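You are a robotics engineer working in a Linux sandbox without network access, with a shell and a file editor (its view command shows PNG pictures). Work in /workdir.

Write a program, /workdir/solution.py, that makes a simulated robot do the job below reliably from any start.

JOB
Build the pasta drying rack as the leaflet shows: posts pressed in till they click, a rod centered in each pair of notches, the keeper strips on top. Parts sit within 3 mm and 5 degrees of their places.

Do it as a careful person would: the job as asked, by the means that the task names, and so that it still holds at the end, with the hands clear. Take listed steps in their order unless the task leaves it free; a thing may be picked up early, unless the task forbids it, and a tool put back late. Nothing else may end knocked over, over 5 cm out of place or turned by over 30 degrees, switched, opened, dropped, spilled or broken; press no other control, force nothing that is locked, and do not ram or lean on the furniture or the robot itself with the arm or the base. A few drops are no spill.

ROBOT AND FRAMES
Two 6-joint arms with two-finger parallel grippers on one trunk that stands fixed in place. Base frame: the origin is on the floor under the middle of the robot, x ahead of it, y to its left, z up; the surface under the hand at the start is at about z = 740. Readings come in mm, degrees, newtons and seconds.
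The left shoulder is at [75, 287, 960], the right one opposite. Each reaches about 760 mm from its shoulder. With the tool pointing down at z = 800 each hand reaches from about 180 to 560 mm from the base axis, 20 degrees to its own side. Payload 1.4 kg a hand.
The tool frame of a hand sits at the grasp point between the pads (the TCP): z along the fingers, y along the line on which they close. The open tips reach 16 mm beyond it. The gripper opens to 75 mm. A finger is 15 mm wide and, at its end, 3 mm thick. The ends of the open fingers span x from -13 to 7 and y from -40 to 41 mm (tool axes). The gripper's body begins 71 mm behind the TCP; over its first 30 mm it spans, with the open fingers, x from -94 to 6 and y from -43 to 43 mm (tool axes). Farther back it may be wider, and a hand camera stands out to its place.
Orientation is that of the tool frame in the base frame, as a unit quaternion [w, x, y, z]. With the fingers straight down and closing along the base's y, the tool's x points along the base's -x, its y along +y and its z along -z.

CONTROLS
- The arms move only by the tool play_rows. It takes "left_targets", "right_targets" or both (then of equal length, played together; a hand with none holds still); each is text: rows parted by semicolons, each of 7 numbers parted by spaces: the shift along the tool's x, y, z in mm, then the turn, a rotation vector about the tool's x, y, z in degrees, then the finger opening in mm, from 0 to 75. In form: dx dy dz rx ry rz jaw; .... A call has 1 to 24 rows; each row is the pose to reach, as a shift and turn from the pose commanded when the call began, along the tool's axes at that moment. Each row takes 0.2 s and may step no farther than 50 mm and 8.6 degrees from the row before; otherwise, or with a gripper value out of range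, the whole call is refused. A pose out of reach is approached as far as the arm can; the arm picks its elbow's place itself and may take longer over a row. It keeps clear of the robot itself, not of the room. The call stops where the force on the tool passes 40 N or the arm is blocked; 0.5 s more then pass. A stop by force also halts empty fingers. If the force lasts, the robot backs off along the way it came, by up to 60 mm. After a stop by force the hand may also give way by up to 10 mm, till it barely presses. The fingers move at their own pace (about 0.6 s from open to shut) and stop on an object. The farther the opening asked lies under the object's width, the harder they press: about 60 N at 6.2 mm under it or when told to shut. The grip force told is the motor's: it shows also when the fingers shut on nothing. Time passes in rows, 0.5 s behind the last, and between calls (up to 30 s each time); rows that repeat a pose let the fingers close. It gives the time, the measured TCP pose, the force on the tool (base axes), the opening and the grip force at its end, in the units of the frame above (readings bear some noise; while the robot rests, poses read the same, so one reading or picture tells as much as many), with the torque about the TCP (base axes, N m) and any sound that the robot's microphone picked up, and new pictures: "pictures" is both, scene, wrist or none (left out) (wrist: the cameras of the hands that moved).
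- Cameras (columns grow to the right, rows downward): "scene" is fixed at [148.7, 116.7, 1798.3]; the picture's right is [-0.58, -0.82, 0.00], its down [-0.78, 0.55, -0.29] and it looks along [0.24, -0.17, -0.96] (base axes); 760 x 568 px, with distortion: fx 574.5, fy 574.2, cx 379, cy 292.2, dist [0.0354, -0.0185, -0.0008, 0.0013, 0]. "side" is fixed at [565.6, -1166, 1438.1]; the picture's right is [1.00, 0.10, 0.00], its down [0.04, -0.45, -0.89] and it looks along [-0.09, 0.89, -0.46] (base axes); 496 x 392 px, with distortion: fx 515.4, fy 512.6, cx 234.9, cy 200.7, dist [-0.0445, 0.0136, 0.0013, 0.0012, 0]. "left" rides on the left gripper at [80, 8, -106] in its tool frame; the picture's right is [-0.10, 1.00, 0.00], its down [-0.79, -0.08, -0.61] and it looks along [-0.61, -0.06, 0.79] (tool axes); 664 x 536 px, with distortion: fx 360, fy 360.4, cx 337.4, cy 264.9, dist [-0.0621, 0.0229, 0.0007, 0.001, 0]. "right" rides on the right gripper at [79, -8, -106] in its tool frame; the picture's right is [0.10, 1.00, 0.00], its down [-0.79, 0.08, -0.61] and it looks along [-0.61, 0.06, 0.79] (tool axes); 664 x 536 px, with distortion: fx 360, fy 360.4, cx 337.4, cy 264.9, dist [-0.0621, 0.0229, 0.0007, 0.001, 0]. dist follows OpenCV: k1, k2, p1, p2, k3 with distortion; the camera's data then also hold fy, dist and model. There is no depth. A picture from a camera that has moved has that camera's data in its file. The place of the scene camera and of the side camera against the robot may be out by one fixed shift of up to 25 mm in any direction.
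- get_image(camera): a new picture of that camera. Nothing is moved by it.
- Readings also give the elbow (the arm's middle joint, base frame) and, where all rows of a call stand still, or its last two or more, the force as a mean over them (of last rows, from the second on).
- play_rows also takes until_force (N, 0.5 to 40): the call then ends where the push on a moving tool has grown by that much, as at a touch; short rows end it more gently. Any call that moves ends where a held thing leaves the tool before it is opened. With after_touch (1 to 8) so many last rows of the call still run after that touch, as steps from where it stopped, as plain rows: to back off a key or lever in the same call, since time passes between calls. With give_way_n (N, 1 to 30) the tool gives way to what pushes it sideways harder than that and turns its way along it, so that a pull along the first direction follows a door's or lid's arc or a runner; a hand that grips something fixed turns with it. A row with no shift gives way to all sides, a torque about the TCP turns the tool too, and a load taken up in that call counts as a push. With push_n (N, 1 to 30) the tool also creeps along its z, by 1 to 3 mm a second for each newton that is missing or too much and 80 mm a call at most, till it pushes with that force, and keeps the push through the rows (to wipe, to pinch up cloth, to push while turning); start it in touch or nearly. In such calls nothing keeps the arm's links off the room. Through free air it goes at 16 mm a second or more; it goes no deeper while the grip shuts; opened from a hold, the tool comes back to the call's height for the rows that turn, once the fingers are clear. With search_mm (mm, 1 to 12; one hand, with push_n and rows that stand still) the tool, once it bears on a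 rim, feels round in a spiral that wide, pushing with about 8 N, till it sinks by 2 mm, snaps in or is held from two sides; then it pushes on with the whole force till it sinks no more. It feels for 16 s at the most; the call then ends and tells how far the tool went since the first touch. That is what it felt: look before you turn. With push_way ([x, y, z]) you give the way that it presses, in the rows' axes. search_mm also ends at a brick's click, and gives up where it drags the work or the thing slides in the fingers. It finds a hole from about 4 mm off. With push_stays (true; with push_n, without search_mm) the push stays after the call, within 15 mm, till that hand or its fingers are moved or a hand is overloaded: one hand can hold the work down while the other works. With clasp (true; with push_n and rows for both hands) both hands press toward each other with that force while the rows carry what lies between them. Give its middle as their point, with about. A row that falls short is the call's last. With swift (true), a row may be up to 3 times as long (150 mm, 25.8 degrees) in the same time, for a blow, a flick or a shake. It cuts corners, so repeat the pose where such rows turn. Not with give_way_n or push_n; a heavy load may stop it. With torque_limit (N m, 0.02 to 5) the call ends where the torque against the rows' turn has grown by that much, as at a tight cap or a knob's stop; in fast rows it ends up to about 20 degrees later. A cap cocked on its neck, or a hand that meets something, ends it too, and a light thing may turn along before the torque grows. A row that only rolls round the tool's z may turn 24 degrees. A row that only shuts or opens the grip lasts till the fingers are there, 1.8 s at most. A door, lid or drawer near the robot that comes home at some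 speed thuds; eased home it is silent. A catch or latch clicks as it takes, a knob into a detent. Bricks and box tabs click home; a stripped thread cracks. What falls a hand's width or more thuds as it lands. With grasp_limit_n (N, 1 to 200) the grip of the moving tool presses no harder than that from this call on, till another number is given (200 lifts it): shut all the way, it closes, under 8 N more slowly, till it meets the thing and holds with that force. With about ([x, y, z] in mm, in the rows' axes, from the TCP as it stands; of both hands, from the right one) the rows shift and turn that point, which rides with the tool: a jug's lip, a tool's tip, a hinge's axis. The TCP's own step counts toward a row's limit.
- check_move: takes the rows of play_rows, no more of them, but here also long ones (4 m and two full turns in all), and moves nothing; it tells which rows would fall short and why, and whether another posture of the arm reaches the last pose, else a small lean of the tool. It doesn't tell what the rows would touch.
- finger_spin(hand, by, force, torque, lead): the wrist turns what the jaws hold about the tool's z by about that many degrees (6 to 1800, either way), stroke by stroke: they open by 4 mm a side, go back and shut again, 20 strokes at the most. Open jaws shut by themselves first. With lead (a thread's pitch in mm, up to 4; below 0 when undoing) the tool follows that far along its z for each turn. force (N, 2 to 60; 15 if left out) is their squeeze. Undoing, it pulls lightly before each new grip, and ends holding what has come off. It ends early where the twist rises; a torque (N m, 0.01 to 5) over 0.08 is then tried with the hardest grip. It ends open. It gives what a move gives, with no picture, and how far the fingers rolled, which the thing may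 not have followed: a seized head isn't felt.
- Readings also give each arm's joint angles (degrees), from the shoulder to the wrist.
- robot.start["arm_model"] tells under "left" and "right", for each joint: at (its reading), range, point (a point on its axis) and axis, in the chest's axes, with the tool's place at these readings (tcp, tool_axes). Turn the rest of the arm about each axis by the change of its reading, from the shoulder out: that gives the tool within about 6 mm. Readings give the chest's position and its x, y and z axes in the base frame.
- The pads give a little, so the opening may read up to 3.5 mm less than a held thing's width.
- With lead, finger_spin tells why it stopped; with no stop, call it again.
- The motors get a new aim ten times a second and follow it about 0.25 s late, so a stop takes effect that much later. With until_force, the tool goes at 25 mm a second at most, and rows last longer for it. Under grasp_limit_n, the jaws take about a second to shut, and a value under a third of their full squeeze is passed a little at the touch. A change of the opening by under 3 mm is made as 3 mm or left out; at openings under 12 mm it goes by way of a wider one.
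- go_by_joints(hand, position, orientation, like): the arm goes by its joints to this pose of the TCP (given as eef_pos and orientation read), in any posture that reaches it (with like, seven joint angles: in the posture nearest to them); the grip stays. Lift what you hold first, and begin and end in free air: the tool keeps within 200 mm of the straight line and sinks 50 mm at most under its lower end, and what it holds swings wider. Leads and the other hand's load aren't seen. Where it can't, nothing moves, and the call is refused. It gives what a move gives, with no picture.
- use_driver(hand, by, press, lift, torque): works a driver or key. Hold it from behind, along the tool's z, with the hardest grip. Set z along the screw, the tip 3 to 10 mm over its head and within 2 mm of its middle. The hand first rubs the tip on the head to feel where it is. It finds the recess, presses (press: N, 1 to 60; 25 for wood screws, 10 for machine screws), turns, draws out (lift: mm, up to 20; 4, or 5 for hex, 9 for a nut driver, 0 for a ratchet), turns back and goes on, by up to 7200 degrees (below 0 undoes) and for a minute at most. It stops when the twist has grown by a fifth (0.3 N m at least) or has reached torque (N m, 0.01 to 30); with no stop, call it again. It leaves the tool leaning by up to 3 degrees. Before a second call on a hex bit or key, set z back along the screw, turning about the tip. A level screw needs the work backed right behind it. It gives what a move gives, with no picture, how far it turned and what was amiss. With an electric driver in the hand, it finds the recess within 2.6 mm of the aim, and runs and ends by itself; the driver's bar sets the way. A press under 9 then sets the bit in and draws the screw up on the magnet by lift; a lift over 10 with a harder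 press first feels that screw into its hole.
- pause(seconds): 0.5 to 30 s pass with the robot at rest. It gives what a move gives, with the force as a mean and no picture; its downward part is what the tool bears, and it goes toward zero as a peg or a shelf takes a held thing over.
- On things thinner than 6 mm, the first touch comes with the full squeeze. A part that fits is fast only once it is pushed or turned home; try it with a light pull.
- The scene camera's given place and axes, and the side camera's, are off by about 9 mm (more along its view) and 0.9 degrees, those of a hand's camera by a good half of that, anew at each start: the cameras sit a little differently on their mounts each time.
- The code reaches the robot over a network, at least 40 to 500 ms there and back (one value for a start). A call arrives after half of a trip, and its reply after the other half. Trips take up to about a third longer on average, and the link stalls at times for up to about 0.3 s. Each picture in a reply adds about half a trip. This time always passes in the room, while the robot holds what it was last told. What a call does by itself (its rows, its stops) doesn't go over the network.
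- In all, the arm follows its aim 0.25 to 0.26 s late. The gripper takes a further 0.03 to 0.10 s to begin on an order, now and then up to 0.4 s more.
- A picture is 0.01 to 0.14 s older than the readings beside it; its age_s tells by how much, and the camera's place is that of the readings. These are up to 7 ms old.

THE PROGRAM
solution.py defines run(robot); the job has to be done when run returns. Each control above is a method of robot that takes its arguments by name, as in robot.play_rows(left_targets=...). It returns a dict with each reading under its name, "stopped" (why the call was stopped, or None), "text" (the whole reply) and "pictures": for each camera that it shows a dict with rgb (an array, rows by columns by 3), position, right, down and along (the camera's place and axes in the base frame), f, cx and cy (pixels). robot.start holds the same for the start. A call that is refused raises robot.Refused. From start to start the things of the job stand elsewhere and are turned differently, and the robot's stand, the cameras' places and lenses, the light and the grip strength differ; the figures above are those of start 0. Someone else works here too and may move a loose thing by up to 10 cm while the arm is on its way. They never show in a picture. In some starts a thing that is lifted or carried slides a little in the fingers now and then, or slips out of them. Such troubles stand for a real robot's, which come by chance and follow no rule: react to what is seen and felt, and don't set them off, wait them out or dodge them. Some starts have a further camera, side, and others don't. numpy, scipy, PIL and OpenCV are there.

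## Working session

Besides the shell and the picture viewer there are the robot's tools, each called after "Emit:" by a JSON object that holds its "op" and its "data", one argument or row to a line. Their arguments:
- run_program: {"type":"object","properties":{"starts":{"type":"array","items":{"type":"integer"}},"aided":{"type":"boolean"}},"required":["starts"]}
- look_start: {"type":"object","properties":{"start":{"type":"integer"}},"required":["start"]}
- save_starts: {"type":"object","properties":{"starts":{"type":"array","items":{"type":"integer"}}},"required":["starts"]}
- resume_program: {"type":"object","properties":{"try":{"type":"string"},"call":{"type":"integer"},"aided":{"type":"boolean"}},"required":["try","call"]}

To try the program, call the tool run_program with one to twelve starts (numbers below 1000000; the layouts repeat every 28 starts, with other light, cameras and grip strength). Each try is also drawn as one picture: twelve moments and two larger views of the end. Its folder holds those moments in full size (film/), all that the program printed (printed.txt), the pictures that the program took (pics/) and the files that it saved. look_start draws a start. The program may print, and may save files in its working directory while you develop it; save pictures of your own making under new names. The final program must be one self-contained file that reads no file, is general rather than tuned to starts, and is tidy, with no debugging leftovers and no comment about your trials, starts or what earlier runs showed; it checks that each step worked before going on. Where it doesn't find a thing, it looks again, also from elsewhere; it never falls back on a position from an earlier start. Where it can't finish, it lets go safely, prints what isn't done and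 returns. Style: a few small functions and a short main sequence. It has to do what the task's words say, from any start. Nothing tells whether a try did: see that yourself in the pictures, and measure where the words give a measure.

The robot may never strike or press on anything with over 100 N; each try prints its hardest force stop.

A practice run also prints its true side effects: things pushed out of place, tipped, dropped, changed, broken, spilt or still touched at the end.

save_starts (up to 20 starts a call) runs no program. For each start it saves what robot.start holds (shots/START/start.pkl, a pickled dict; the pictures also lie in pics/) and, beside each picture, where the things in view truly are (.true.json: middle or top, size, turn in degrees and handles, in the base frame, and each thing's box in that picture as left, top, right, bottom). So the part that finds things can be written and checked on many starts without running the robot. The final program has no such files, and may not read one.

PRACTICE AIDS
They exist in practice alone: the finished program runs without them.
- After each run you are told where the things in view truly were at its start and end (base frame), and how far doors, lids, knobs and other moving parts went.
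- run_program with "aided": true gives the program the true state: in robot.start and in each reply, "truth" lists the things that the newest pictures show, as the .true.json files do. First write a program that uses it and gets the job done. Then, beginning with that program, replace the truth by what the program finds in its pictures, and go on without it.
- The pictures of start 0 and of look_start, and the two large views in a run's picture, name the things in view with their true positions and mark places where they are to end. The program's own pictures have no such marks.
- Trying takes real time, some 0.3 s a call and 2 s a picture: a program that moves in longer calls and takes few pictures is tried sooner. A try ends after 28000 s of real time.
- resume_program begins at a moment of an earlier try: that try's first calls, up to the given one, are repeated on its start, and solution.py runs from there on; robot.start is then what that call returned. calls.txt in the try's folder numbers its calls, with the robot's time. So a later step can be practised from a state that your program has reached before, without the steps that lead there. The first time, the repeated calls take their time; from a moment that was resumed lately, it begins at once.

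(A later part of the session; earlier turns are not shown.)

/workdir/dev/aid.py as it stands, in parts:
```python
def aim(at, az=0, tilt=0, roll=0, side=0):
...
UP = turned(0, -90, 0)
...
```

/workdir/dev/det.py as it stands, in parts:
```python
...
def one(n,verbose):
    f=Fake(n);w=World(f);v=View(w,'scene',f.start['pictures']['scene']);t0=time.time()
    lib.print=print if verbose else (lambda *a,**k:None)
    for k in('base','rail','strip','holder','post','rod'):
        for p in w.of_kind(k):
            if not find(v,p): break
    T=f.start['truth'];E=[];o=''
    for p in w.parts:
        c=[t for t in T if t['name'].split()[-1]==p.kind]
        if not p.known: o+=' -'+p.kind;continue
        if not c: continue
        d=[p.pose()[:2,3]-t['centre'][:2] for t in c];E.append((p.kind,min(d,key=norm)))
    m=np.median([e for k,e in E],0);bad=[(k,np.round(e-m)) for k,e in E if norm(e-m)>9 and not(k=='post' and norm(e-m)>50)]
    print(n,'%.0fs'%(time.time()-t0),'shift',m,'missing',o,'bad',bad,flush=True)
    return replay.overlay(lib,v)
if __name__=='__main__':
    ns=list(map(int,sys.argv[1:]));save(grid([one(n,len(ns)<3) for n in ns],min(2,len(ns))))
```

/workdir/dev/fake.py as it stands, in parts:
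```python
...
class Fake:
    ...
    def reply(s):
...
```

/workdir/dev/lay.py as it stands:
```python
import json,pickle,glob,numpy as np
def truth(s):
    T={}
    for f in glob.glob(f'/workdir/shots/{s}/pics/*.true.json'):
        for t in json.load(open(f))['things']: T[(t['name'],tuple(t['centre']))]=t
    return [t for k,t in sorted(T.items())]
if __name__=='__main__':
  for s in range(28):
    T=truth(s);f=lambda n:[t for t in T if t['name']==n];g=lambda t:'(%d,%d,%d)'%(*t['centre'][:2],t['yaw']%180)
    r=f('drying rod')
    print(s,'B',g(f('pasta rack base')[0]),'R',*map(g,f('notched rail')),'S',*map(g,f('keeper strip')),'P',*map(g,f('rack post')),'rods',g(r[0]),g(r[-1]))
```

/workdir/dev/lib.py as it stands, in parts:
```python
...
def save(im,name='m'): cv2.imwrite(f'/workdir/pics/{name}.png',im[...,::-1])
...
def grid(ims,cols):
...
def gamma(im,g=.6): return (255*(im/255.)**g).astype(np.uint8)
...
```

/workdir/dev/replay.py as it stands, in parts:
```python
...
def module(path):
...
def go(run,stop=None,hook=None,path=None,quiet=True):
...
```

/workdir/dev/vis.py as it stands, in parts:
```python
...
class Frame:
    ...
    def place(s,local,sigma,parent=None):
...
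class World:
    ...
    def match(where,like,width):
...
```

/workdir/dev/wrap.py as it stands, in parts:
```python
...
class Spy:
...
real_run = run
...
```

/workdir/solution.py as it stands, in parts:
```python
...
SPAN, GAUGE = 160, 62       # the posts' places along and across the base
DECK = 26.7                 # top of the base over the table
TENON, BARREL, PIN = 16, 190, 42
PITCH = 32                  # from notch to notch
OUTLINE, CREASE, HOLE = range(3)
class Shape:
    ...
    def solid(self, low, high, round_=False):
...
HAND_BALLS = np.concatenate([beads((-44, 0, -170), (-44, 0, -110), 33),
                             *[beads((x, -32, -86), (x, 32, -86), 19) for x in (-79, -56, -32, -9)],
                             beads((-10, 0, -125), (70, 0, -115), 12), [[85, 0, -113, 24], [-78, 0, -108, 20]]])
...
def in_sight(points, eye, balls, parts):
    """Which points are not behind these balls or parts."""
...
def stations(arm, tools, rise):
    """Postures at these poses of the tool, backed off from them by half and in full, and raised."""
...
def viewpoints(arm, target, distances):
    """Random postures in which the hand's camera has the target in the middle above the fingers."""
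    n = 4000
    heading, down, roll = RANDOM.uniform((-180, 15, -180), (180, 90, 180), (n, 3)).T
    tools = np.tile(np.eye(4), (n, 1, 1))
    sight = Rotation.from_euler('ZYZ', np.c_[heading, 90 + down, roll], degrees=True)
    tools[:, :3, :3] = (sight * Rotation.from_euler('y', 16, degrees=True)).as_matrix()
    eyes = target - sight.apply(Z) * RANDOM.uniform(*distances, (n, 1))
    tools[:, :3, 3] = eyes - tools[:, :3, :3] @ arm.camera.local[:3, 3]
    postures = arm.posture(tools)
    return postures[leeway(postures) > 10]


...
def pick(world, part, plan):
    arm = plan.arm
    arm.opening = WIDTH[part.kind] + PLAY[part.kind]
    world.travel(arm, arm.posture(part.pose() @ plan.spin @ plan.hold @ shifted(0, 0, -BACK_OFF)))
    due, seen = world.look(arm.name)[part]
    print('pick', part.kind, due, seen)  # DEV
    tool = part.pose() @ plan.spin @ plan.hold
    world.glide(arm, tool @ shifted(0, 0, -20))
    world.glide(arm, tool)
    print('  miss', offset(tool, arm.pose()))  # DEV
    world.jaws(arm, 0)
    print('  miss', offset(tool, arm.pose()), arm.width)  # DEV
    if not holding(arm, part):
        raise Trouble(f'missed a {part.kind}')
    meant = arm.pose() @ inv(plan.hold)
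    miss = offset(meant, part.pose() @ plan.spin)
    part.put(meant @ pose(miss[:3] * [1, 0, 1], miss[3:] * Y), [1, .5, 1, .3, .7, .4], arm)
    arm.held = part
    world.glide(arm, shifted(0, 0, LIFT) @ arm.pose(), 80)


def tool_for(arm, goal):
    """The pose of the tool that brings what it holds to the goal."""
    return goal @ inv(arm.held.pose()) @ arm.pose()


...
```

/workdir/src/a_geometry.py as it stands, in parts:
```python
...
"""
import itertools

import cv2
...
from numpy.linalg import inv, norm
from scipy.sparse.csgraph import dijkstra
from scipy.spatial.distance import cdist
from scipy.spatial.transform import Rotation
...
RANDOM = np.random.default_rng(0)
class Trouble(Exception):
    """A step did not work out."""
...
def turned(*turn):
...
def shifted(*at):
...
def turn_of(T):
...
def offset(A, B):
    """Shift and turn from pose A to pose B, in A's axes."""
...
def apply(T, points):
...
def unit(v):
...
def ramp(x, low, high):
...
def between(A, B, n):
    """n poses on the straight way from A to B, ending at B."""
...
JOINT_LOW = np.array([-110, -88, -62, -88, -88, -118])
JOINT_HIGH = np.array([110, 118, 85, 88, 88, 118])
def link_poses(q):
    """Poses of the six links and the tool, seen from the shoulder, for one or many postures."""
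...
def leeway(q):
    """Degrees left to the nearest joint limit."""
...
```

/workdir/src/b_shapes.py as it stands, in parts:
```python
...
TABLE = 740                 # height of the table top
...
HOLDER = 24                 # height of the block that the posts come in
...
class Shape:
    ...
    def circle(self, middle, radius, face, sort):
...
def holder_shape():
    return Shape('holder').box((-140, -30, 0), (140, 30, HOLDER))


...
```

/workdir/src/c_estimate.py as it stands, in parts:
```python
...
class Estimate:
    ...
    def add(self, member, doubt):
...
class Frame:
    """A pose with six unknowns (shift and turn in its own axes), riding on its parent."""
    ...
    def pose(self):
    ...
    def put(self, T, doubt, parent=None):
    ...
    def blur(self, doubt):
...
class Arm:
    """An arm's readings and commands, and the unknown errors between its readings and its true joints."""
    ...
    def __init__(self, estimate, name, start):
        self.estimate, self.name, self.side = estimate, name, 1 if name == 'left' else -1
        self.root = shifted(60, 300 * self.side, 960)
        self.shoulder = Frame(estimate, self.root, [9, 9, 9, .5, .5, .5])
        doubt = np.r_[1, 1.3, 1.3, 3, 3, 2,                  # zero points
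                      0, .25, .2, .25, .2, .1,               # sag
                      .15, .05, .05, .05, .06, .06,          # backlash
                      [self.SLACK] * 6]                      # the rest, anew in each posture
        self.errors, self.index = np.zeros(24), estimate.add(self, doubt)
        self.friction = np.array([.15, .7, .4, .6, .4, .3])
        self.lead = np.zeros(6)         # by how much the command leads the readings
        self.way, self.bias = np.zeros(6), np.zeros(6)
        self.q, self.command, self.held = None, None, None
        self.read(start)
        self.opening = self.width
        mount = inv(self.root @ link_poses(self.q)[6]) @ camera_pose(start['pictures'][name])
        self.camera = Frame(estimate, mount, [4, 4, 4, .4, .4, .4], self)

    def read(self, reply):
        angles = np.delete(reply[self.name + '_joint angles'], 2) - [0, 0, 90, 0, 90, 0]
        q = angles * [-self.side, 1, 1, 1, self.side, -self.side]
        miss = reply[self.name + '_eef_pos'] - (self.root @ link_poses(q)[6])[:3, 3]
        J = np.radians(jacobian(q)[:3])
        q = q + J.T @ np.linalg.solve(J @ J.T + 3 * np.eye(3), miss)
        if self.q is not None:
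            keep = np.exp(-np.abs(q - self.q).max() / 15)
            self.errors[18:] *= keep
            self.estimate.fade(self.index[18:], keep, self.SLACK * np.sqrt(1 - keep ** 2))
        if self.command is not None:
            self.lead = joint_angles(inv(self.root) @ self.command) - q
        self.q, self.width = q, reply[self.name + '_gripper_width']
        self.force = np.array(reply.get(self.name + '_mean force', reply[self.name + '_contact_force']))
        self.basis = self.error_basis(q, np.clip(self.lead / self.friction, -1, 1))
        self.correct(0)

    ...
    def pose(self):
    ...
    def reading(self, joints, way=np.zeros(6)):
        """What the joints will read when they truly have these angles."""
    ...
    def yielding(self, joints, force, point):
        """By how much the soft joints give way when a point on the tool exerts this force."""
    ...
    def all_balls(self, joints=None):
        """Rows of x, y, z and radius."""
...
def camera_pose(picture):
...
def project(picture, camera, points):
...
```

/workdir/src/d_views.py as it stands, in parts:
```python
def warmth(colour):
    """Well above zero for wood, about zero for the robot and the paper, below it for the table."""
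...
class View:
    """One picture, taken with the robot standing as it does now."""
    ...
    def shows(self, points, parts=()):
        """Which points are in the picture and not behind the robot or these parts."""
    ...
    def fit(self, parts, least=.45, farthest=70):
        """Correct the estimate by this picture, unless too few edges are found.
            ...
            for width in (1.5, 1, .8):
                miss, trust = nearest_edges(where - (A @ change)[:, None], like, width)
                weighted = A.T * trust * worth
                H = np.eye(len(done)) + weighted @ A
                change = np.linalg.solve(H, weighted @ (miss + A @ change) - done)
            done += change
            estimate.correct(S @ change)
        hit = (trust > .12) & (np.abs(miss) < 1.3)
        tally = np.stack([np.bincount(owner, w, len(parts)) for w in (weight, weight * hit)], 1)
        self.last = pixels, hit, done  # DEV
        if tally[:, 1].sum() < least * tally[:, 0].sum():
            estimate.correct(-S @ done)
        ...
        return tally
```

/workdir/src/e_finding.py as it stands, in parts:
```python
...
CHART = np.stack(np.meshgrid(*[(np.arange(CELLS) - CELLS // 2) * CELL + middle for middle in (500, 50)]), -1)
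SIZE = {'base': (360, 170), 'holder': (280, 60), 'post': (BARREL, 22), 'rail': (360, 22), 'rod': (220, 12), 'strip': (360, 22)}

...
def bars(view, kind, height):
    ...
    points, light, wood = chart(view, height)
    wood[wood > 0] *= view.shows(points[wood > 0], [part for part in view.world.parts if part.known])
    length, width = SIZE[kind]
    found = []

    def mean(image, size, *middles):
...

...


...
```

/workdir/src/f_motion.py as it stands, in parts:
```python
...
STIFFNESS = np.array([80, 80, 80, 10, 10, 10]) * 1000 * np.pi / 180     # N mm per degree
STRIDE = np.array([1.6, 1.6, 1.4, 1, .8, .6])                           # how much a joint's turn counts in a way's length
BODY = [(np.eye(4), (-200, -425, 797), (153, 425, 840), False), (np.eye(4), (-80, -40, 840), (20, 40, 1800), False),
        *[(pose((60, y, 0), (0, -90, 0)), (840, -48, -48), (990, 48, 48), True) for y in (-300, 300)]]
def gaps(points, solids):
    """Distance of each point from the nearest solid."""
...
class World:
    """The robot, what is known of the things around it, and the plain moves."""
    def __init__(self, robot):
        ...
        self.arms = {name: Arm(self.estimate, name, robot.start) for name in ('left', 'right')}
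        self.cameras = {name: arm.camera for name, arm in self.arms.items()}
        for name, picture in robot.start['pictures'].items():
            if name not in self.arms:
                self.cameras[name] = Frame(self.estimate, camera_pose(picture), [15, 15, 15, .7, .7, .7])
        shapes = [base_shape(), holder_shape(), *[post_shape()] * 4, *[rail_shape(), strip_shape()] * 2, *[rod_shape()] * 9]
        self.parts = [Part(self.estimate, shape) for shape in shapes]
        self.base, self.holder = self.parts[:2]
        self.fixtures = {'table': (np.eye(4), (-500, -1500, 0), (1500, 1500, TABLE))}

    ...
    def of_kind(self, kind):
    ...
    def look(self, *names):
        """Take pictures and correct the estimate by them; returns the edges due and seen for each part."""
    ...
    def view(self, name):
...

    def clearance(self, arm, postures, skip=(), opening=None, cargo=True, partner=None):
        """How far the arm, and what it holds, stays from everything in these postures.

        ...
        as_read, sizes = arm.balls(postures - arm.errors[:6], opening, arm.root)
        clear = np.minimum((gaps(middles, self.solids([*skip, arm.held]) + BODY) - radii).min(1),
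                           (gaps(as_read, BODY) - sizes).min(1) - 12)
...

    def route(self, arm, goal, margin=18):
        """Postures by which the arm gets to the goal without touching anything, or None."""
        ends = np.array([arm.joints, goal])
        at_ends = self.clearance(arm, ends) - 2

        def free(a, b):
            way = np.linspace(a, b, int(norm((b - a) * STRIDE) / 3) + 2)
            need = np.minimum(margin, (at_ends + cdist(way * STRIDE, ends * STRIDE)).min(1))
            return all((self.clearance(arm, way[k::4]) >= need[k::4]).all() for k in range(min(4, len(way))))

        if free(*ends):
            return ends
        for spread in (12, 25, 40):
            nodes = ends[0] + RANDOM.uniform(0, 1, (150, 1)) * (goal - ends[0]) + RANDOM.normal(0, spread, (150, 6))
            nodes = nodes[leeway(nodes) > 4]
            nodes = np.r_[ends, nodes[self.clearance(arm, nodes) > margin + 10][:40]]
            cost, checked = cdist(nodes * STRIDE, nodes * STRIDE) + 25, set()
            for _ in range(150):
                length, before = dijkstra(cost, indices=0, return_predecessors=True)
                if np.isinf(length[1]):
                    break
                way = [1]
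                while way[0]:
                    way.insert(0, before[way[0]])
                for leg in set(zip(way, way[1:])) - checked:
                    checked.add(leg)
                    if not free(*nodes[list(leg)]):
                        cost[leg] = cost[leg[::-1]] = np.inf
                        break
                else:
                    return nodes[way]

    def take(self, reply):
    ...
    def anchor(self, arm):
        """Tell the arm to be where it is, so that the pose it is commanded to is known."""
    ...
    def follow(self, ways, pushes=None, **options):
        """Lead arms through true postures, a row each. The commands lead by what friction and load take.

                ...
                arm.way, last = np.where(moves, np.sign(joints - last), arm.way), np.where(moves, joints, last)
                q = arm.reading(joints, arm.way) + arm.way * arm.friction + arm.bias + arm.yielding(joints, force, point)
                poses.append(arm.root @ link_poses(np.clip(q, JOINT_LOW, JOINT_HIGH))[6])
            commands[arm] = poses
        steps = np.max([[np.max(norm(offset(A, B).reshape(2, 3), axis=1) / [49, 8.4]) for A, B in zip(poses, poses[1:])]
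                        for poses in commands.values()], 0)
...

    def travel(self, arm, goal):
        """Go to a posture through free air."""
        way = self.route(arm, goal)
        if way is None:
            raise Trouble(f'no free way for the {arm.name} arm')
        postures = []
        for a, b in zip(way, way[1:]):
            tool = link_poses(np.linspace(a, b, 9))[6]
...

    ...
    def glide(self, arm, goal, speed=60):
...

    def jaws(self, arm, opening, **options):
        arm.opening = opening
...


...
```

View /workdir/pics/m.png

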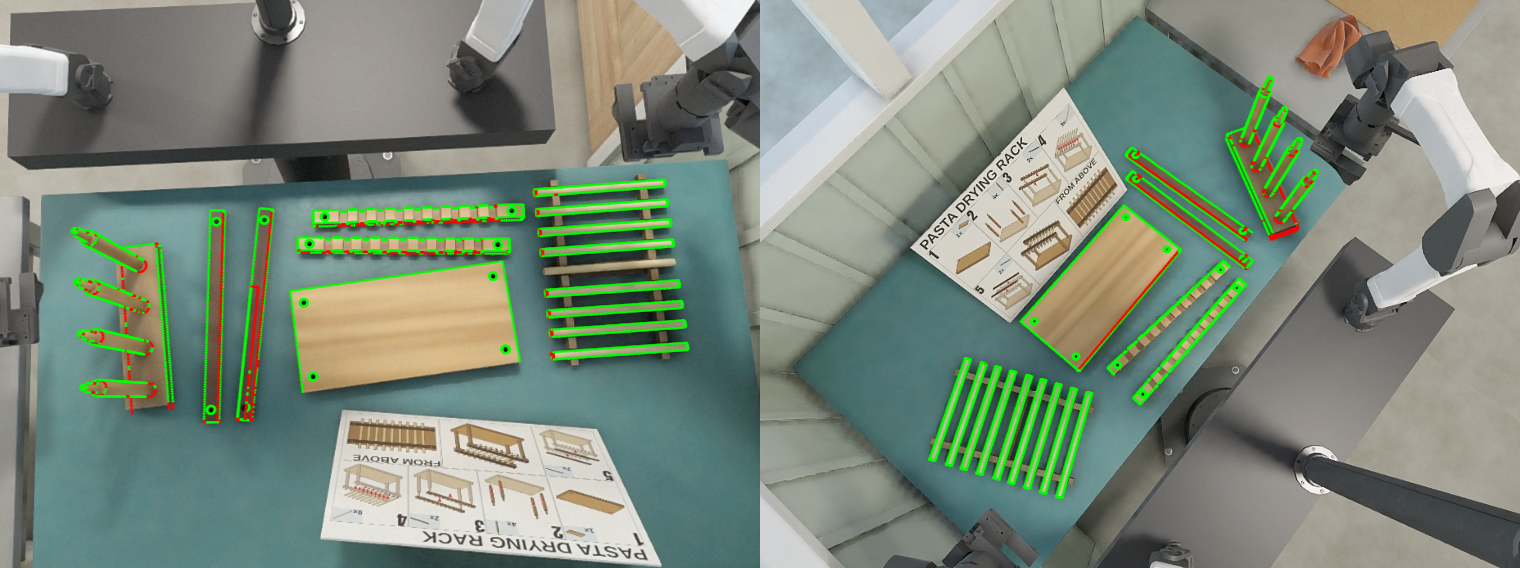

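```bash
cd /workdir/dev; cat > /tmp/a.py <<'EOF'
import sys;sys.path.insert(0,'/workdir/dev')
from replay import *
import lib
out=[]
def hook(m,v,i,t):
    if i in(24,26,28,30,32,35,37):
        w=v.world;P=np.array([p.pose()[:3,3] for p in w.of_kind('post')]);c=P.mean(0);d=P[3]-P[0]
        H=m.pose((c[0],c[1],740),(0,0,np.degrees(np.arctan2(d[1],d[0]))))
        xs,ys=np.meshgrid(np.arange(-160,160,.333),np.arange(-50,50,.333))
        Q=m.apply(H,np.c_[xs.ravel(),ys.ravel(),0*xs.ravel()+24])
        px=m.project(v.picture,v.camera.pose(),Q).reshape(xs.shape+(2,)).astype(np.float32)
        im=lib.gamma(cv2.remap(v.image,px,None,cv2.INTER_CUBIC).clip(0,255))
        for x in range(-150,151,10):
            for y in range(-40,41,10): cv2.circle(im,(3*(x+160),3*(y+50)),1,(255,0,0),-1)
        if im.mean()>40: out.append(im)
m,w,r=go('009',hook=hook,stop=39)
lib.save(lib.grid(out,2))
EOF
python /tmp/a.py
```

```text
(no output)
```

View /workdir/pics/m.png

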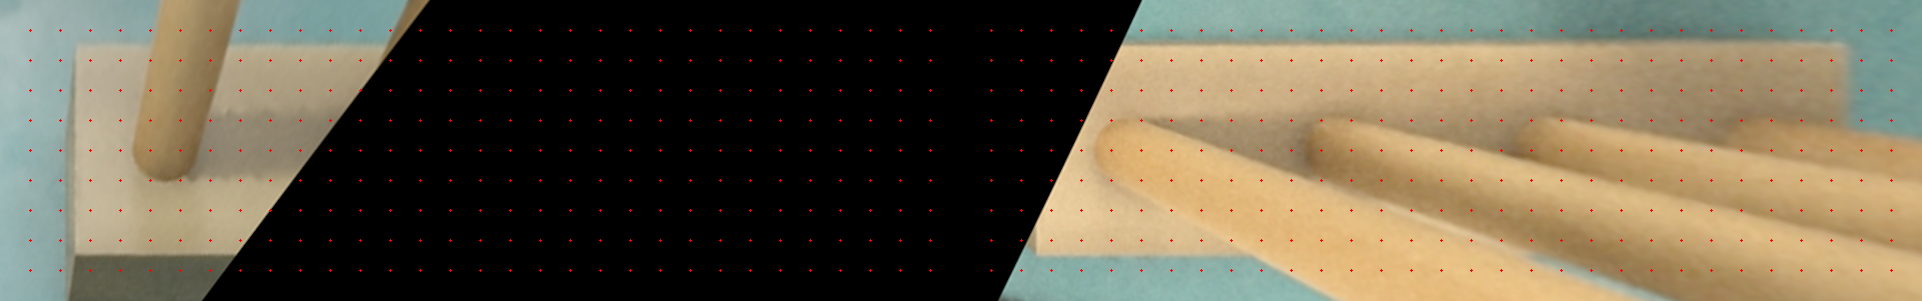

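```bash
cd /workdir; python - <<'EOF'
def sub(f,a,b):
    s=open(f).read();assert a in s,(f,a);open(f,'w').write(s.replace(a,b))
sub('src/b_shapes.py','(-140, -30, 0), (140, 30, HOLDER)','(-135, -35, 0), (135, 35, HOLDER)')
sub('src/e_finding.py',"'holder': (280, 60)","'holder': (270, 70)")
sub('src/e_finding.py','''    wood[wood > 0] *= view.shows(points[wood > 0], [part for part in view.world.parts if part.known])
''','''    eye = view.camera.pose()[:3, 3]
    behind = eye + (points[wood > 0] - eye) * (eye[2] - TABLE) / (eye[2] - height)
    wood[wood > 0] *= view.shows(behind, [part for part in view.world.parts if part.known])
''')
sub('dev/det.py',"d=[p.pose()[:2,3]-t['centre'][:2] for t in c];E.append((p.kind,min(d,key=norm)))","""if p.kind=='rod':
            R=np.array([t['centre'][:2] for t in c])
        d=[p.pose()[:2,3]-sh-t['centre'][:2] for t in c];E.append((p.kind,min(d,key=norm)+sh))""")
sub('dev/det.py',"E=[];o=''","E=[];o='';sh=w.base.pose()[:2,3]-[t for t in T if 'base' in t['name']][0]['centre'][:2]")
EOF
cd dev; export OMP_NUM_THREADS=1 OPENBLAS_NUM_THREADS=1; (python det.py 0 1 2 3 4 5 6 7 8 9 10 11 12 13 > /tmp/o1 & python det.py 14 15 16 17 18 19 20 21 22 23 24 25 26 27 > /tmp/o2; wait); cat /tmp/o1 /tmp/o2 | sed 's/array//g'
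```

```text
0 16s shift [-1.28 14.12] missing  -rail bad [('rod', ([ -40., -416.]))]
1 9s shift [-7.79 14.28] missing  -strip -rod -rod -rod -rod bad [('base', ([  4., -77.])), ('rod', ([-26.,  78.]))]
2 15s shift [26.02 17.58] missing  -rail -strip bad [('rail', ([ 102., -261.]))]
3 14s shift [-15.83  16.95] missing  -rail -rail bad [('post', ([19.,  2.])), ('post', ([19., -0.])), ('strip', ([14., -0.])), ('strip', ([16.,  3.]))]
4 17s shift [-1.02 14.26] missing  -strip bad [('post', ([-10.,  -1.])), ('post', ([-9., -1.])), ('strip', ([-9., -2.])), ('rail', ([ 152., -242.]))]
5 16s shift [-4.39 -3.43] missing  -rail -rail bad []
6 16s shift [-14.02   4.67] missing  -strip -strip bad [('rod', ([ 115., -643.]))]
7 10s shift [-8.51 24.91] missing  -rail bad []
8 12s shift [-12.87 -19.47] missing  -strip -strip bad [('rod', ([-23.,  74.]))]
9 14s shift [20.65  2.82] missing  -strip bad [('strip', ([ 41., -40.])), ('rod', ([ -68., -573.])), ('rod', ([ -69., -583.]))]
10 14s shift [-19.94   3.75] missing  bad []
11 14s shift [26.35 11.49] missing  bad []
12 15s shift [15.54  3.33] missing  -strip bad [('rail', ([ 129., -282.]))]
13 11s shift [-16.97   5.64] missing  bad [('rail', ([ 158., -238.])), ('strip', ([-232.,  263.]))]
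14 9s shift [-9.71  8.55] missing  -strip bad [('rail', ([ -83., -341.])), ('rod', ([  12., -416.])), ('rod', ([   2., -416.]))]
15 13s shift [24.71  9.21] missing  -rail -rail bad [('post', ([12., -0.])), ('post', ([12.,  1.])), ('strip', ([ 9., -0.])), ('strip', ([10.,  0.]))]
16 11s shift [27.02 10.2 ] missing  bad [('rod', ([-46.,  62.])), ('rod', ([ 43., -64.]))]
17 9s shift [-7.42 23.9 ] missing  -rail bad []
18 17s shift [-19.7   -1.85] missing  -rail -rail bad []
19 19s shift [12.39 -5.4 ] missing  bad []
20 10s shift [16.68 -5.9 ] missing  -base -strip bad [('rail', ([ 240., -291.])), ('rail', ([-65., -97.])), ('rod', ([ -52., -313.])), ('rod', ([27., 72.])), ('rod', ([ -60., -409.])), ('rod', ([ -42., -313.])), ('rod', ([30., 64.]))]
21 15s shift [ 2.6 25.9] missing  bad []
22 10s shift [-22.49   0.48] missing  -strip -strip bad [('rail', ([ 105., -291.])), ('rod', ([  22., -623.]))]
23 26s shift [-7.8   8.45] missing  bad []
24 15s shift [19.44  6.01] missing  -strip bad [('rail', ([ 112., -278.])), ('strip', ([-141.,  233.])), ('rail', ([ 150., -235.]))]
25 17s shift [ 3.83 12.95] missing  -strip bad []
26 12s shift [12.78 16.76] missing  bad [('post', ([-11.,  -1.])), ('post', ([-10.,   1.])), ('strip', ([-9., -2.])), ('strip', ([-14.,  -3.]))]
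27 13s shift [-14.92  19.39] missing  -rod -rod -rod -rod -rod bad []
```

```bash
cd /workdir; python - <<'EOF'
def sub(f,a,b):
    s=open(f).read();assert a in s,(f,a);open(f,'w').write(s.replace(a,b))
sub('src/d_views.py','''        tally = np.stack([np.bincount(owner, w, len(parts)) for w in (weight, weight * hit)], 1)''','''        due = weight * (sorts != CREASE)
        tally = np.stack([np.bincount(owner, w, len(parts)) for w in (due, due * hit)], 1)''')
EOF
cat > src/e_finding.py <<'EOF'


# ---------------------------------------------------------------- finding things

CELL, CELLS = 3, 520        # the chart: a picture redrawn as if seen from above
CHART = np.stack(np.meshgrid(*[(np.arange(CELLS) - CELLS // 2) * CELL + middle for middle in (500, 50)]), -1)
SIZE = {'base': (360, 170), 'holder': (270, 70), 'post': (BARREL, 22), 'rail': (360, 22), 'rod': (220, 12), 'strip': (360, 22)}


def colours(view, points):
    pixels = project(view.picture, view.camera.pose(), points.reshape(-1, 3)).reshape(-1, points.shape[-2], 2)
    return cv2.remap(view.image * view.open[..., None], pixels.astype(np.float32), None, cv2.INTER_LINEAR)


def wood_chart(view, height):
    """Whether each cell at this height shows wood that is not accounted for (1), the table (-1), or neither."""
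    points, eye = np.dstack([CHART, np.full((CELLS, CELLS), height)]), view.camera.pose()[:3, 3]
    warm = warmth(colours(view, points))
    wood = (ramp(warm, .03, .13) - ramp(-warm, .1, .25)).astype(np.float32)
    behind = eye + (points[wood > 0] - eye) * (eye[2] - TABLE) / (eye[2] - height)
    wood[wood > 0] *= view.shows(behind, [part for part in view.world.parts if part.known])
    return wood


def bars(view, length, width, height):
    """The poses at this height where the picture looks most like a wooden bar of this size."""
    wood, peaks = wood_chart(view, height), []

    def mean(image, size, *middles):
        blurred = cv2.blur(image, tuple(int(s / CELL / 2) * 2 + 1 for s in size))
        return sum(np.roll(blurred, (-round(v / CELL), -round(u / CELL)), (0, 1)) for u, v in middles)

    for angle in range(0, 180, 2):
        turn = cv2.getRotationMatrix2D((CELLS // 2, CELLS // 2), angle, 1)
        image = cv2.warpAffine(wood, turn, (CELLS, CELLS))
        merit = (mean(image, (length - 6, width - 6), (0, 0))
                 - .3 * mean(image, (length - 20, 9), (0, width / 2 + 10), (0, -width / 2 - 10))
                 - .1 * mean(image, (15, width - 6), (length / 2 + 9, 0), (-length / 2 - 9, 0)))
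        for row, column in np.argwhere((merit > 1) & (merit == cv2.dilate(merit, np.ones((9, 41))))):
            peaks.append((merit[row, column], *CHART[0, 0] + cv2.invertAffineTransform(turn) @ [column, row, 1] * CELL, angle))
    found = []
    for merit, x, y, angle in sorted(peaks, reverse=True):
        if all((np.abs(apply(inv(T), (x, y, height))[:2]) > (length / 2, width)).any() for T in found):
            found.append(pose((x, y, height), angle * Z))
            print('   peak', round(merit, 2), found[-1][:3, 3], angle, round(notched(view, found[-1]), 3))  # DEV
    return found[:4]


def notched(view, T):
    """How strongly the brightness along a bar waves with the notches' pitch."""
    along = np.arange(-4.5 * PITCH, 4.5 * PITCH, 2)
    points = np.array([apply(T, np.c_[along, 0 * along + y, 0 * along]) for y in range(-12, 13, 4)])
    colour = colours(view, points)
    warm = warmth(colour) > .05
    light = np.log(colour.mean(2) + 5)
    wave = (light - cv2.blur(light, (PITCH // 2, 1))) * warm
    return np.abs(wave @ np.exp(2j * np.pi * along / PITCH)).mean() / max(warm.sum(1).max(), 1)


def guesses(view, part):
    """Poses that the part may have, with their doubts and parents, the likeliest first."""
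    world = view.world
    if part.kind == 'post':
        sockets = [(world.holder, shifted(x, 0, HOLDER)) for x in (-105, -35, 35, 105)]
        for parent, socket in sockets:
            T = parent.pose() @ socket @ UP
            if parent.known and not any(p.known and norm(offset(T, p.pose())[:3]) < 20 for p in world.of_kind('post')):
                yield T, [.3, .5, .5, 0, .7, .7], parent
    rests = {'base': [(0, 20)], 'holder': [(0, 20)], 'post': [(11, 0)], 'rail': [(11, 4)], 'strip': [(6, 3)],
             'rod': [(CRADLE, 0), (6, 0)]}[part.kind]
    for middle, above in rests:
        for T in bars(view, *SIZE[part.kind], TABLE + middle + above):
            if part.kind not in ('rail', 'strip') or (notched(view, T) > .015) == (part.kind == 'rail'):
                yield shifted(0, 0, -above) @ T, [40, 40, .3, .1, .1, 5], None


def find(view, part):
    for T, doubt, parent in guesses(view, part):
        part.put(T, doubt, parent)
        reach = 5 * view.picture['f'] / norm(T[:3, 3] - view.camera.pose()[:3, 3])
        due, seen = view.fit([part], .65, int(reach) + 3)[0]
        print('   fit', part.kind, round(due), round(seen / max(due, 1), 2))  # DEV
        if seen > 15:
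            part.known = True
            break
    return part.known
EOF
cd dev; export OMP_NUM_THREADS=1 OPENBLAS_NUM_THREADS=1; cat > /tmp/a.py <<'EOF'
import sys;sys.path.insert(0,'/workdir/dev')
from fake import *
import lib
lib.print=lambda *a,**k:None
for n in range(28):
    f=Fake(n);w=World(f);v=View(w,'scene',f.start['pictures']['scene']);o=[]
    for T in bars(v,360,22,752):
        t=min([t for t in f.start['truth'] if t['size'][0]==360],key=lambda t:norm(T[:2,3]-t['centre'][:2]))
        o.append('%s %.3f'%(t['name'].split()[-1],notched(v,T)))
    print(n,sorted(o))
EOF
python /tmp/a.py
```

```text
0 ['rail 0.110', 'strip 0.004', 'strip 0.006']
1 ['rail 0.102', 'strip 0.003']
2 ['base 0.003', 'base 0.090', 'strip 0.008', 'strip 0.034']
3 ['base 0.002', 'rail 0.047', 'strip 0.004', 'strip 0.007']
4 ['base 0.001', 'rail 0.050', 'strip 0.004', 'strip 0.005']
5 ['base 0.001', 'strip 0.003', 'strip 0.025']
6 ['base 0.052', 'rail 0.087', 'rail 0.090', 'strip 0.010']
7 ['rail 0.081', 'strip 0.002', 'strip 0.004', 'strip 0.014']
8 ['base 0.112', 'rail 0.086', 'rail 0.099']
9 ['rail 0.094', 'rail 0.102', 'strip 0.008', 'strip 0.013']
10 ['rail 0.072', 'rail 0.077', 'strip 0.002', 'strip 0.004']
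11 ['base 0.002', 'rail 0.066', 'rail 0.068', 'strip 0.017']
12 ['base 0.002', 'rail 0.081', 'strip 0.005', 'strip 0.006']
13 ['base 0.001', 'rail 0.106', 'strip 0.002', 'strip 0.002']
14 ['rail 0.066', 'rail 0.072', 'strip 0.004', 'strip 0.005']
15 ['base 0.002', 'strip 0.007', 'strip 0.007']
16 ['rail 0.064', 'rail 0.166', 'strip 0.007', 'strip 0.008']
17 ['base 0.002', 'rail 0.076', 'strip 0.001', 'strip 0.005']
18 ['base 0.002', 'base 0.019', 'base 0.032', 'strip 0.006']
19 ['rail 0.079', 'rail 0.084', 'strip 0.004', 'strip 0.005']
20 ['rail 0.078', 'rail 0.089', 'strip 0.007', 'strip 0.009']
21 ['rail 0.087', 'rail 0.112', 'strip 0.003', 'strip 0.005']
22 ['base 0.076', 'rail 0.061', 'rail 0.119', 'strip 0.005']
23 ['rail 0.091', 'rail 0.104', 'strip 0.004', 'strip 0.011']
24 ['rail 0.083', 'rail 0.089', 'strip 0.003', 'strip 0.005']
25 ['base 0.009', 'rail 0.102', 'rail 0.122', 'strip 0.006']
26 ['rail 0.087', 'rail 0.106', 'strip 0.005', 'strip 0.011']
27 ['rail 0.082', 'rail 0.086', 'strip 0.003', 'strip 0.005']
```

```bash
cd /workdir; sed -i 's/notched(view, T) > .015/notched(view, T) > .04/' src/e_finding.py; cd dev; sed -i 's/norm(e-m)>9 and/norm(e-m)>20 and/' det.py; export OMP_NUM_THREADS=1 OPENBLAS_NUM_THREADS=1; (python det.py 0 1 2 3 4 5 6 7 8 9 10 11 12 13 > /tmp/o1 & python det.py 14 15 16 17 18 19 20 21 22 23 24 25 26 27 > /tmp/o2; wait); cat /tmp/o1 /tmp/o2 | sed 's/array//g; s/shift.*missing//'
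```

```text
0 17s   -base -rail -rod bad [('strip', ([-36.,  60.])), ('strip', ([70., -7.])), ('rod', ([72., -5.])), ('rod', ([-33.,   1.])), ('rod', ([34., -3.])), ('rod', ([-139.,    7.])), ('rod', ([-104.,    5.])), ('rod', ([-71.,   3.])), ('rod', ([-174.,    9.]))]
1 7s   -base -rail -strip -rod -rod -rod -rod -rod -rod -rod bad [('rail', ([-74.,  -0.])), ('rod', ([-41.,  -2.]))]
2 14s   -rail -rail bad []
3 14s   -rail -rail bad []
4 17s   bad [('rail', ([ 2., 97.]))]
5 16s   -rail -rail bad []
6 18s   -strip bad []
7 10s   -rail bad []
8 12s   -strip -strip -rod -rod bad []
9 14s   -base bad [('post', ([ -7., -36.])), ('strip', ([ 35., -50.])), ('rail', ([59., -9.])), ('strip', ([ 60., -11.])), ('rod', ([61., -8.])), ('rod', ([-219.,   24.])), ('rod', ([-44.,   4.])), ('rod', ([-184.,   21.])), ('rod', ([-149.,   16.])), ('rod', ([24., -2.])), ('rod', ([-114.,   12.])), ('rod', ([-81.,   8.]))]
10 14s   bad []
11 17s   -strip bad []
12 16s   -rail bad []
13 13s   bad []
14 9s   bad [('rod', ([-20.,  75.]))]
15 14s   -rail -rail bad []
16 10s   -rod -rod -rod bad [('rod', ([-45.,  61.]))]
17 9s   -rail bad []
18 16s   -rail -rail bad []
19 22s   bad []
20 8s   -base -rod -rod -rod -rod -rod bad [('post', ([24., -6.])), ('rail', ([ -47., -100.])), ('strip', ([21., -3.])), ('rail', ([21.,  2.])), ('strip', ([-100.,  -57.])), ('rod', ([-51.,   7.])), ('rod', ([-161.,   99.]))]
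21 17s   bad []
22 12s   bad []
23 25s   bad []
24 16s   bad []
25 18s   -holder -post -post -post -post -strip bad []
26 13s   bad []
27 14s   -rod -rod -rod -rod -rod bad []
```

```bash
cd /workdir; cat > dev/ed.py <<'EOF'
import re
def sub(f,a,b):
    f='/workdir/'+f;s=open(f).read();assert s.count(a)==1,(f,a,s.count(a));open(f,'w').write(s.replace(a,b))
def redef(f,name,new):
    """replace the def (or class) `name` in file f"""
    f='/workdir/'+f;L=open(f).read().split('\n')
    k=[i for i,l in enumerate(L) if re.match(r'\s*(def|class) %s[(:]'%name,l)];assert len(k)==1,(f,name,k);i=k[0]
    ind=len(L[i])-len(L[i].lstrip());j=i+1
    while j<len(L) and (not L[j].strip() or len(L[j])-len(L[j].lstrip())>ind): j+=1
    while not L[j-1].strip(): j-=1
    L[i:j]=new.strip('\n').split('\n') if new.strip() else [];open(f,'w').write('\n'.join(L))
EOF
cd dev; python - <<'EOF'
from ed import *
sub('src/a_geometry.py','''from scipy.sparse.csgraph import dijkstra
''','')
redef('src/c_estimate.py','blur','''
    def blur(self, doubt, about=np.zeros(3)):
        """Allow for a shift, and a turn about this point, that may have happened unseen."""
        G = np.block([[np.eye(3), np.radians(np.cross(np.eye(3), about))], [np.zeros((3, 3)), np.eye(3)]]) * doubt
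        self.estimate.covariance[np.ix_(self.index, self.index)] += G @ G.T
''')
sub('src/c_estimate.py','np.array([.15, .7, .4, .6, .4, .3])','np.array([.22, .65, .55, .55, .45, .28])')
sub('src/c_estimate.py','''        self.force = np.array(reply.get(self.name + '_mean force', reply[self.name + '_contact_force']))
''','''        self.force = np.array(reply.get(self.name + '_mean force', reply[self.name + '_contact_force']))  # DEV
''')
sub('src/f_motion.py','''        self.cameras = {name: arm.camera for name, arm in self.arms.items()}
        for name, picture in robot.start['pictures'].items():
            if name not in self.arms:
                self.cameras[name] = Frame(self.estimate, camera_pose(picture), [15, 15, 15, .7, .7, .7])
''','''        self.cameras = {name: arm.camera for name, arm in self.arms.items()}
        self.cameras['scene'] = Frame(self.estimate, camera_pose(robot.start['pictures']['scene']), [15, 15, 15, .7, .7, .7])
''')
redef('src/f_motion.py','route','''
    def route(self, arm, goal, margin=18):
        """Postures by which the arm gets to the goal without touching anything, or None."""
        ends = np.array([arm.joints, goal])
        at_ends = self.clearance(arm, ends) - 2

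        def free(a, b):
            way = np.linspace(a, b, int(norm((b - a) * STRIDE) / 3) + 2)
            need = np.minimum(margin, (at_ends + cdist(way * STRIDE, ends * STRIDE)).min(1))
            return all((self.clearance(arm, way[k::4]) >= need[k::4]).all() for k in range(min(4, len(way))))

        def nearest(tree, posture):
            return min(tree, key=lambda way: norm((way[-1] - posture) * STRIDE))

        def shortened(way):
            last = next(k for k in range(len(way) - 1, 0, -1) if k == 1 or free(way[0], way[k]))
            return [way[0]] + (way[last:] if last == len(way) - 1 else shortened(way[last:]))

        if free(*ends):
            return ends
        trees = [[end] for end in ends[:, None].tolist()]
        for k in range(1200):
            lure = ends[0] + RANDOM.uniform() * (goal - ends[0]) + RANDOM.normal(0, RANDOM.uniform(10, 60), 6)
            way = nearest(trees[k % 2], lure)
            step = np.clip(way[-1] + unit((lure - way[-1]) * STRIDE) / STRIDE * RANDOM.uniform(10, 40), JOINT_LOW + 4, JOINT_HIGH - 4)
            if free(np.array(way[-1]), step):
                trees[k % 2].append(way + [step])
                back = nearest(trees[1 - k % 2], step)
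                if free(step, np.array(back[-1])):
                    way = list(np.array(way + [step] + back[::-1]))
                    return shortened(way[::-1] if k % 2 else way)
''')
sub('src/f_motion.py','''                q = arm.reading(joints, arm.way) + arm.way * arm.friction + arm.bias + arm.yielding(joints, force, point)
''','''                q = arm.reading(joints, arm.way) + arm.way * arm.friction + arm.bias + arm.yielding(joints, force, point)
                if arm.held:
                    q += arm.yielding(joints, WEIGHT[arm.held.kind] * Z, arm.held.local[:3, 3])
''')
sub('src/f_motion.py','''        way = self.route(arm, goal)
        if way is None:
            raise Trouble(f'no free way for the {arm.name} arm')
        postures = []
''','''        if not leeway(goal) > 0:
            raise Trouble(f'out of the {arm.name} arm\\'s reach')
        way = self.route(arm, goal)
        if way is None and may_ask:
            self.travel(self.other(arm), self.other(arm).rest, False)
            way = self.route(arm, goal)
        if way is None:
            raise Trouble(f'no free way for the {arm.name} arm')
        postures, arm.bias = [], np.zeros(6)
''')
sub('src/f_motion.py','''    def travel(self, arm, goal):
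        """Go to a posture through free air."""''','''    def travel(self, arm, goal, may_ask=True):
        """Go to a posture through free air; the other arm may be asked to make way."""''')
sub('src/f_motion.py','''    def jaws(self''','''    def aim(self, arm, goal):
        """Glide through free air, and learn from what is missed."""
        before = arm.joints
        self.glide(arm, goal)
        miss = np.clip(arm.posture(goal) - arm.joints, -.8, .8)
        arm.friction += .05 * miss * arm.way * (np.abs(arm.joints - before) > .5)
        arm.bias += .4 * miss

    def jaws(self''')
sub('src/f_motion.py','''STRIDE = ''','''WEIGHT = {'post': .5, 'rail': .8, 'rod': .15, 'strip': .55}
STRIDE = ''')
sub('src/c_estimate.py','''        self.shoulder = Frame(''','''        self.rest = np.array([40 * self.side, -35, 15, 60, 0, 0.])
        self.shoulder = Frame(''')
sub('src/e_finding.py','''                 - .1 * mean(image, (15, width - 6), (length / 2 + 9, 0), (-length / 2 - 9, 0)))''','''                 + .1 * mean(image, (15, width - 6), (length / 2 - 9, 0), (-length / 2 + 9, 0))
                 - .2 * mean(image, (15, width - 6), (length / 2 + 9, 0), (-length / 2 - 9, 0)))''')
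sub('src/e_finding.py','(merit > 1) &','(merit > 1.2) &')
EOF
cd ..; cat >> src/e_finding.py <<'EOF'


def find_fixtures(view):
    """Note the table's edges, what lies beyond them, and the leaflet."""
    world, points = view.world, np.dstack([CHART, np.full((CELLS, CELLS), TABLE)])
    colour = colours(view, points)

    def largest(mask, grain):
        _, labels, stats, _ = cv2.connectedComponentsWithStats(cv2.morphologyEx(mask.astype(np.uint8), cv2.MORPH_OPEN, np.ones((grain, grain))))
        return (labels > 0) & (labels == 1 + np.argmax(np.r_[stats[1:, cv2.CC_STAT_AREA], 0]))

    table = (warmth(colour) < -.2) & cv2.dilate(largest(warmth(colour) < -.2, 3).astype(np.uint8), np.ones((61, 61))).astype(bool)
    if table.sum() < 5000:
        raise Trouble('the table is not in sight')
    (front, right), (back, left) = world.table = np.percentile(CHART[table], (.1, 99.9), axis=0)
    world.fixtures.update(back=(np.eye(4), (back, -1500, 0), (1500, 1500, 2000)),
                          left=(np.eye(4), (front, left, 0), (1500, 1500, 2000)),
                          right=(np.eye(4), (front, -1500, 0), (1500, right, TABLE + 150)))
    paper = (np.abs(warmth(colour)) < .15) & (colour.mean(2) > 1.2 * np.median(colour[table].mean(1)))
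    paper &= ((CHART > world.table[0] + (200, 50)) & (CHART < world.table[1] - (15, 50))).all(2)
    paper[paper] = view.shows(points[paper])
    paper = largest(cv2.morphologyEx(paper.astype(np.uint8), cv2.MORPH_CLOSE, np.ones((3, 3))), 2)
    if paper.sum() > 1500:
        hull = cv2.approxPolyDP(cv2.convexHull(CHART[paper].astype(np.float32)), 8, True)[:, 0]
        a, b = max(zip(hull, np.roll(hull, -1, 0)), key=lambda side: side[0][1] - side[1][1])
        foot = pose((*(a + b) / 2, TABLE), np.degrees(np.arctan2(b[0] - a[0], a[1] - b[1])) * Z)
        world.fixtures['leaflet'] = foot @ turned(0, 25, 0), (0, -norm(a - b) / 2 - 10, 0), (150, norm(a - b) / 2 + 10, 330)


def cradle(world):
    """The rods that lie in their cradle, and its pose; x runs along the rods."""
    rods = [rod for rod in world.of_kind('rod') if rod.known and not rod.parent and abs(rod.pose()[2, 3] - TABLE - CRADLE) < 4]
    if not rods:
        return rods, None
    along = rods[0].pose()[:3, 0]
    return rods, pose(np.mean([rod.pose()[:3, 3] for rod in rods], 0), np.degrees(np.arctan2(along[1], along[0])) * Z)
EOF
cat > src/g_grasps.py <<'EOF'


# ---------------------------------------------------------------- choosing grasps

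WIDTH = {'post': 22, 'rail': 22, 'rod': 12, 'strip': 22}
PLAY = {'post': 18, 'rail': 14, 'rod': 11, 'strip': 14}     # how much wider than a part the jaws open
STATIONS = {'post': (175, 155), 'rail': range(-80, 81, 32), 'rod': range(-36, 37, 12), 'strip': range(-75, 76, 25)}
BACK_OFF = 45                                               # the hand comes and goes this far along its fingers
LIFT = 45
NO_BALLS = np.zeros((0, 4))


def spins(kind):
    """Turns about a part's long axis that the jaws can make up for."""
    return np.array([turned(angle, 0, 0) for angle in (range(0, 360, 10) if kind in ('post', 'rod') else range(-21, 22, 7))])


def alike(kind, poses):
    """All the poses in which a part fills these places."""
    turns = spins(kind) if kind in ('post', 'rod') else np.eye(4)[None]
    turns = turns if kind == 'post' else np.r_[turns, turned(0, 0, 180) @ turns]
    return (np.reshape(poses, (-1, 1, 4, 4)) @ turns).reshape(-1, 4, 4)


def holds(part, stations):
    """Poses of the tool in a part's axes, and what speaks against each."""
    T, body = part.pose(), part.shape.balls()
    standing, tools, costs = T[2, 0] > .7, [], []
    for station, tilt, flip in itertools.product(stations, range(-85, 51, 5), (0, 180)):
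        if standing:
            depth, cost = 0, abs(stations[0] - station) / 40 + ((90 + tilt) / 35) ** 2
        else:
            sin, cos = np.abs(np.sin(np.radians(tilt))), np.cos(np.radians(tilt))
            in_cradle = part.kind == 'rod' and T[2, 3] > TABLE + 12 and abs(T[2, 3] - TABLE - DECK - 6) > 4
            depth = 7 if in_cradle else 16 + (8 * sin + 2.8 - part.shape.solids[:, 5].max()) / cos
            cost = ((station - np.mean(stations)) / 45) ** 2 + (tilt / 35) ** 2
        tool = pose(station * X, (0, 180 - tilt, 0)) @ pose(-depth * Z, flip * Z)
        room = cdist(apply(tool, HAND_BALLS[:, :3]), body[:, :3]) - HAND_BALLS[:, 3:] - body[:, 3]
        if room.min() > 3 and depth < 20:
            tools.append(tool)
            costs.append(cost)
    return np.array(tools), np.array(costs)


def stages(arm, tools, rise):
    """Postures at these poses of the tool, backed off from them by half and in full, and raised."""
    return arm.posture(np.array([tools, tools @ shifted(0, 0, -BACK_OFF / 2), tools @ shifted(0, 0, -BACK_OFF),
                                 shifted(0, 0, rise) @ tools]))


def strain(postures):
    """Grows toward the joints' limits, and is infinite at them."""
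    room = np.nan_to_num(np.minimum(postures - JOINT_LOW, JOINT_HIGH - postures), nan=0)
    return np.where(room.min(-1) > 6, 10 * np.exp(-np.maximum(room, 0) / 9).sum(-1), np.inf)


def leaning(kind, poses):
    """What speaks against a grasp that comes at a lying part from the side."""
    return (8 if kind in ('post', 'rod') else 100) * np.maximum(0, 1 - poses[:, 2, 2] - np.abs(poses[:, 2, 0]))


Plan = namedtuple('Plan', 'cost arm part hold spin goal postures')


def plan_move(world, arm, part, goals, hover, tools, tool_costs, turns):
    """The best way for this arm to bring the part to one of the goals, or None."""
    postures = [stages(arm, part.pose() @ turns @ tools[:, None], LIFT), stages(arm, goals @ tools[:, None], hover)]
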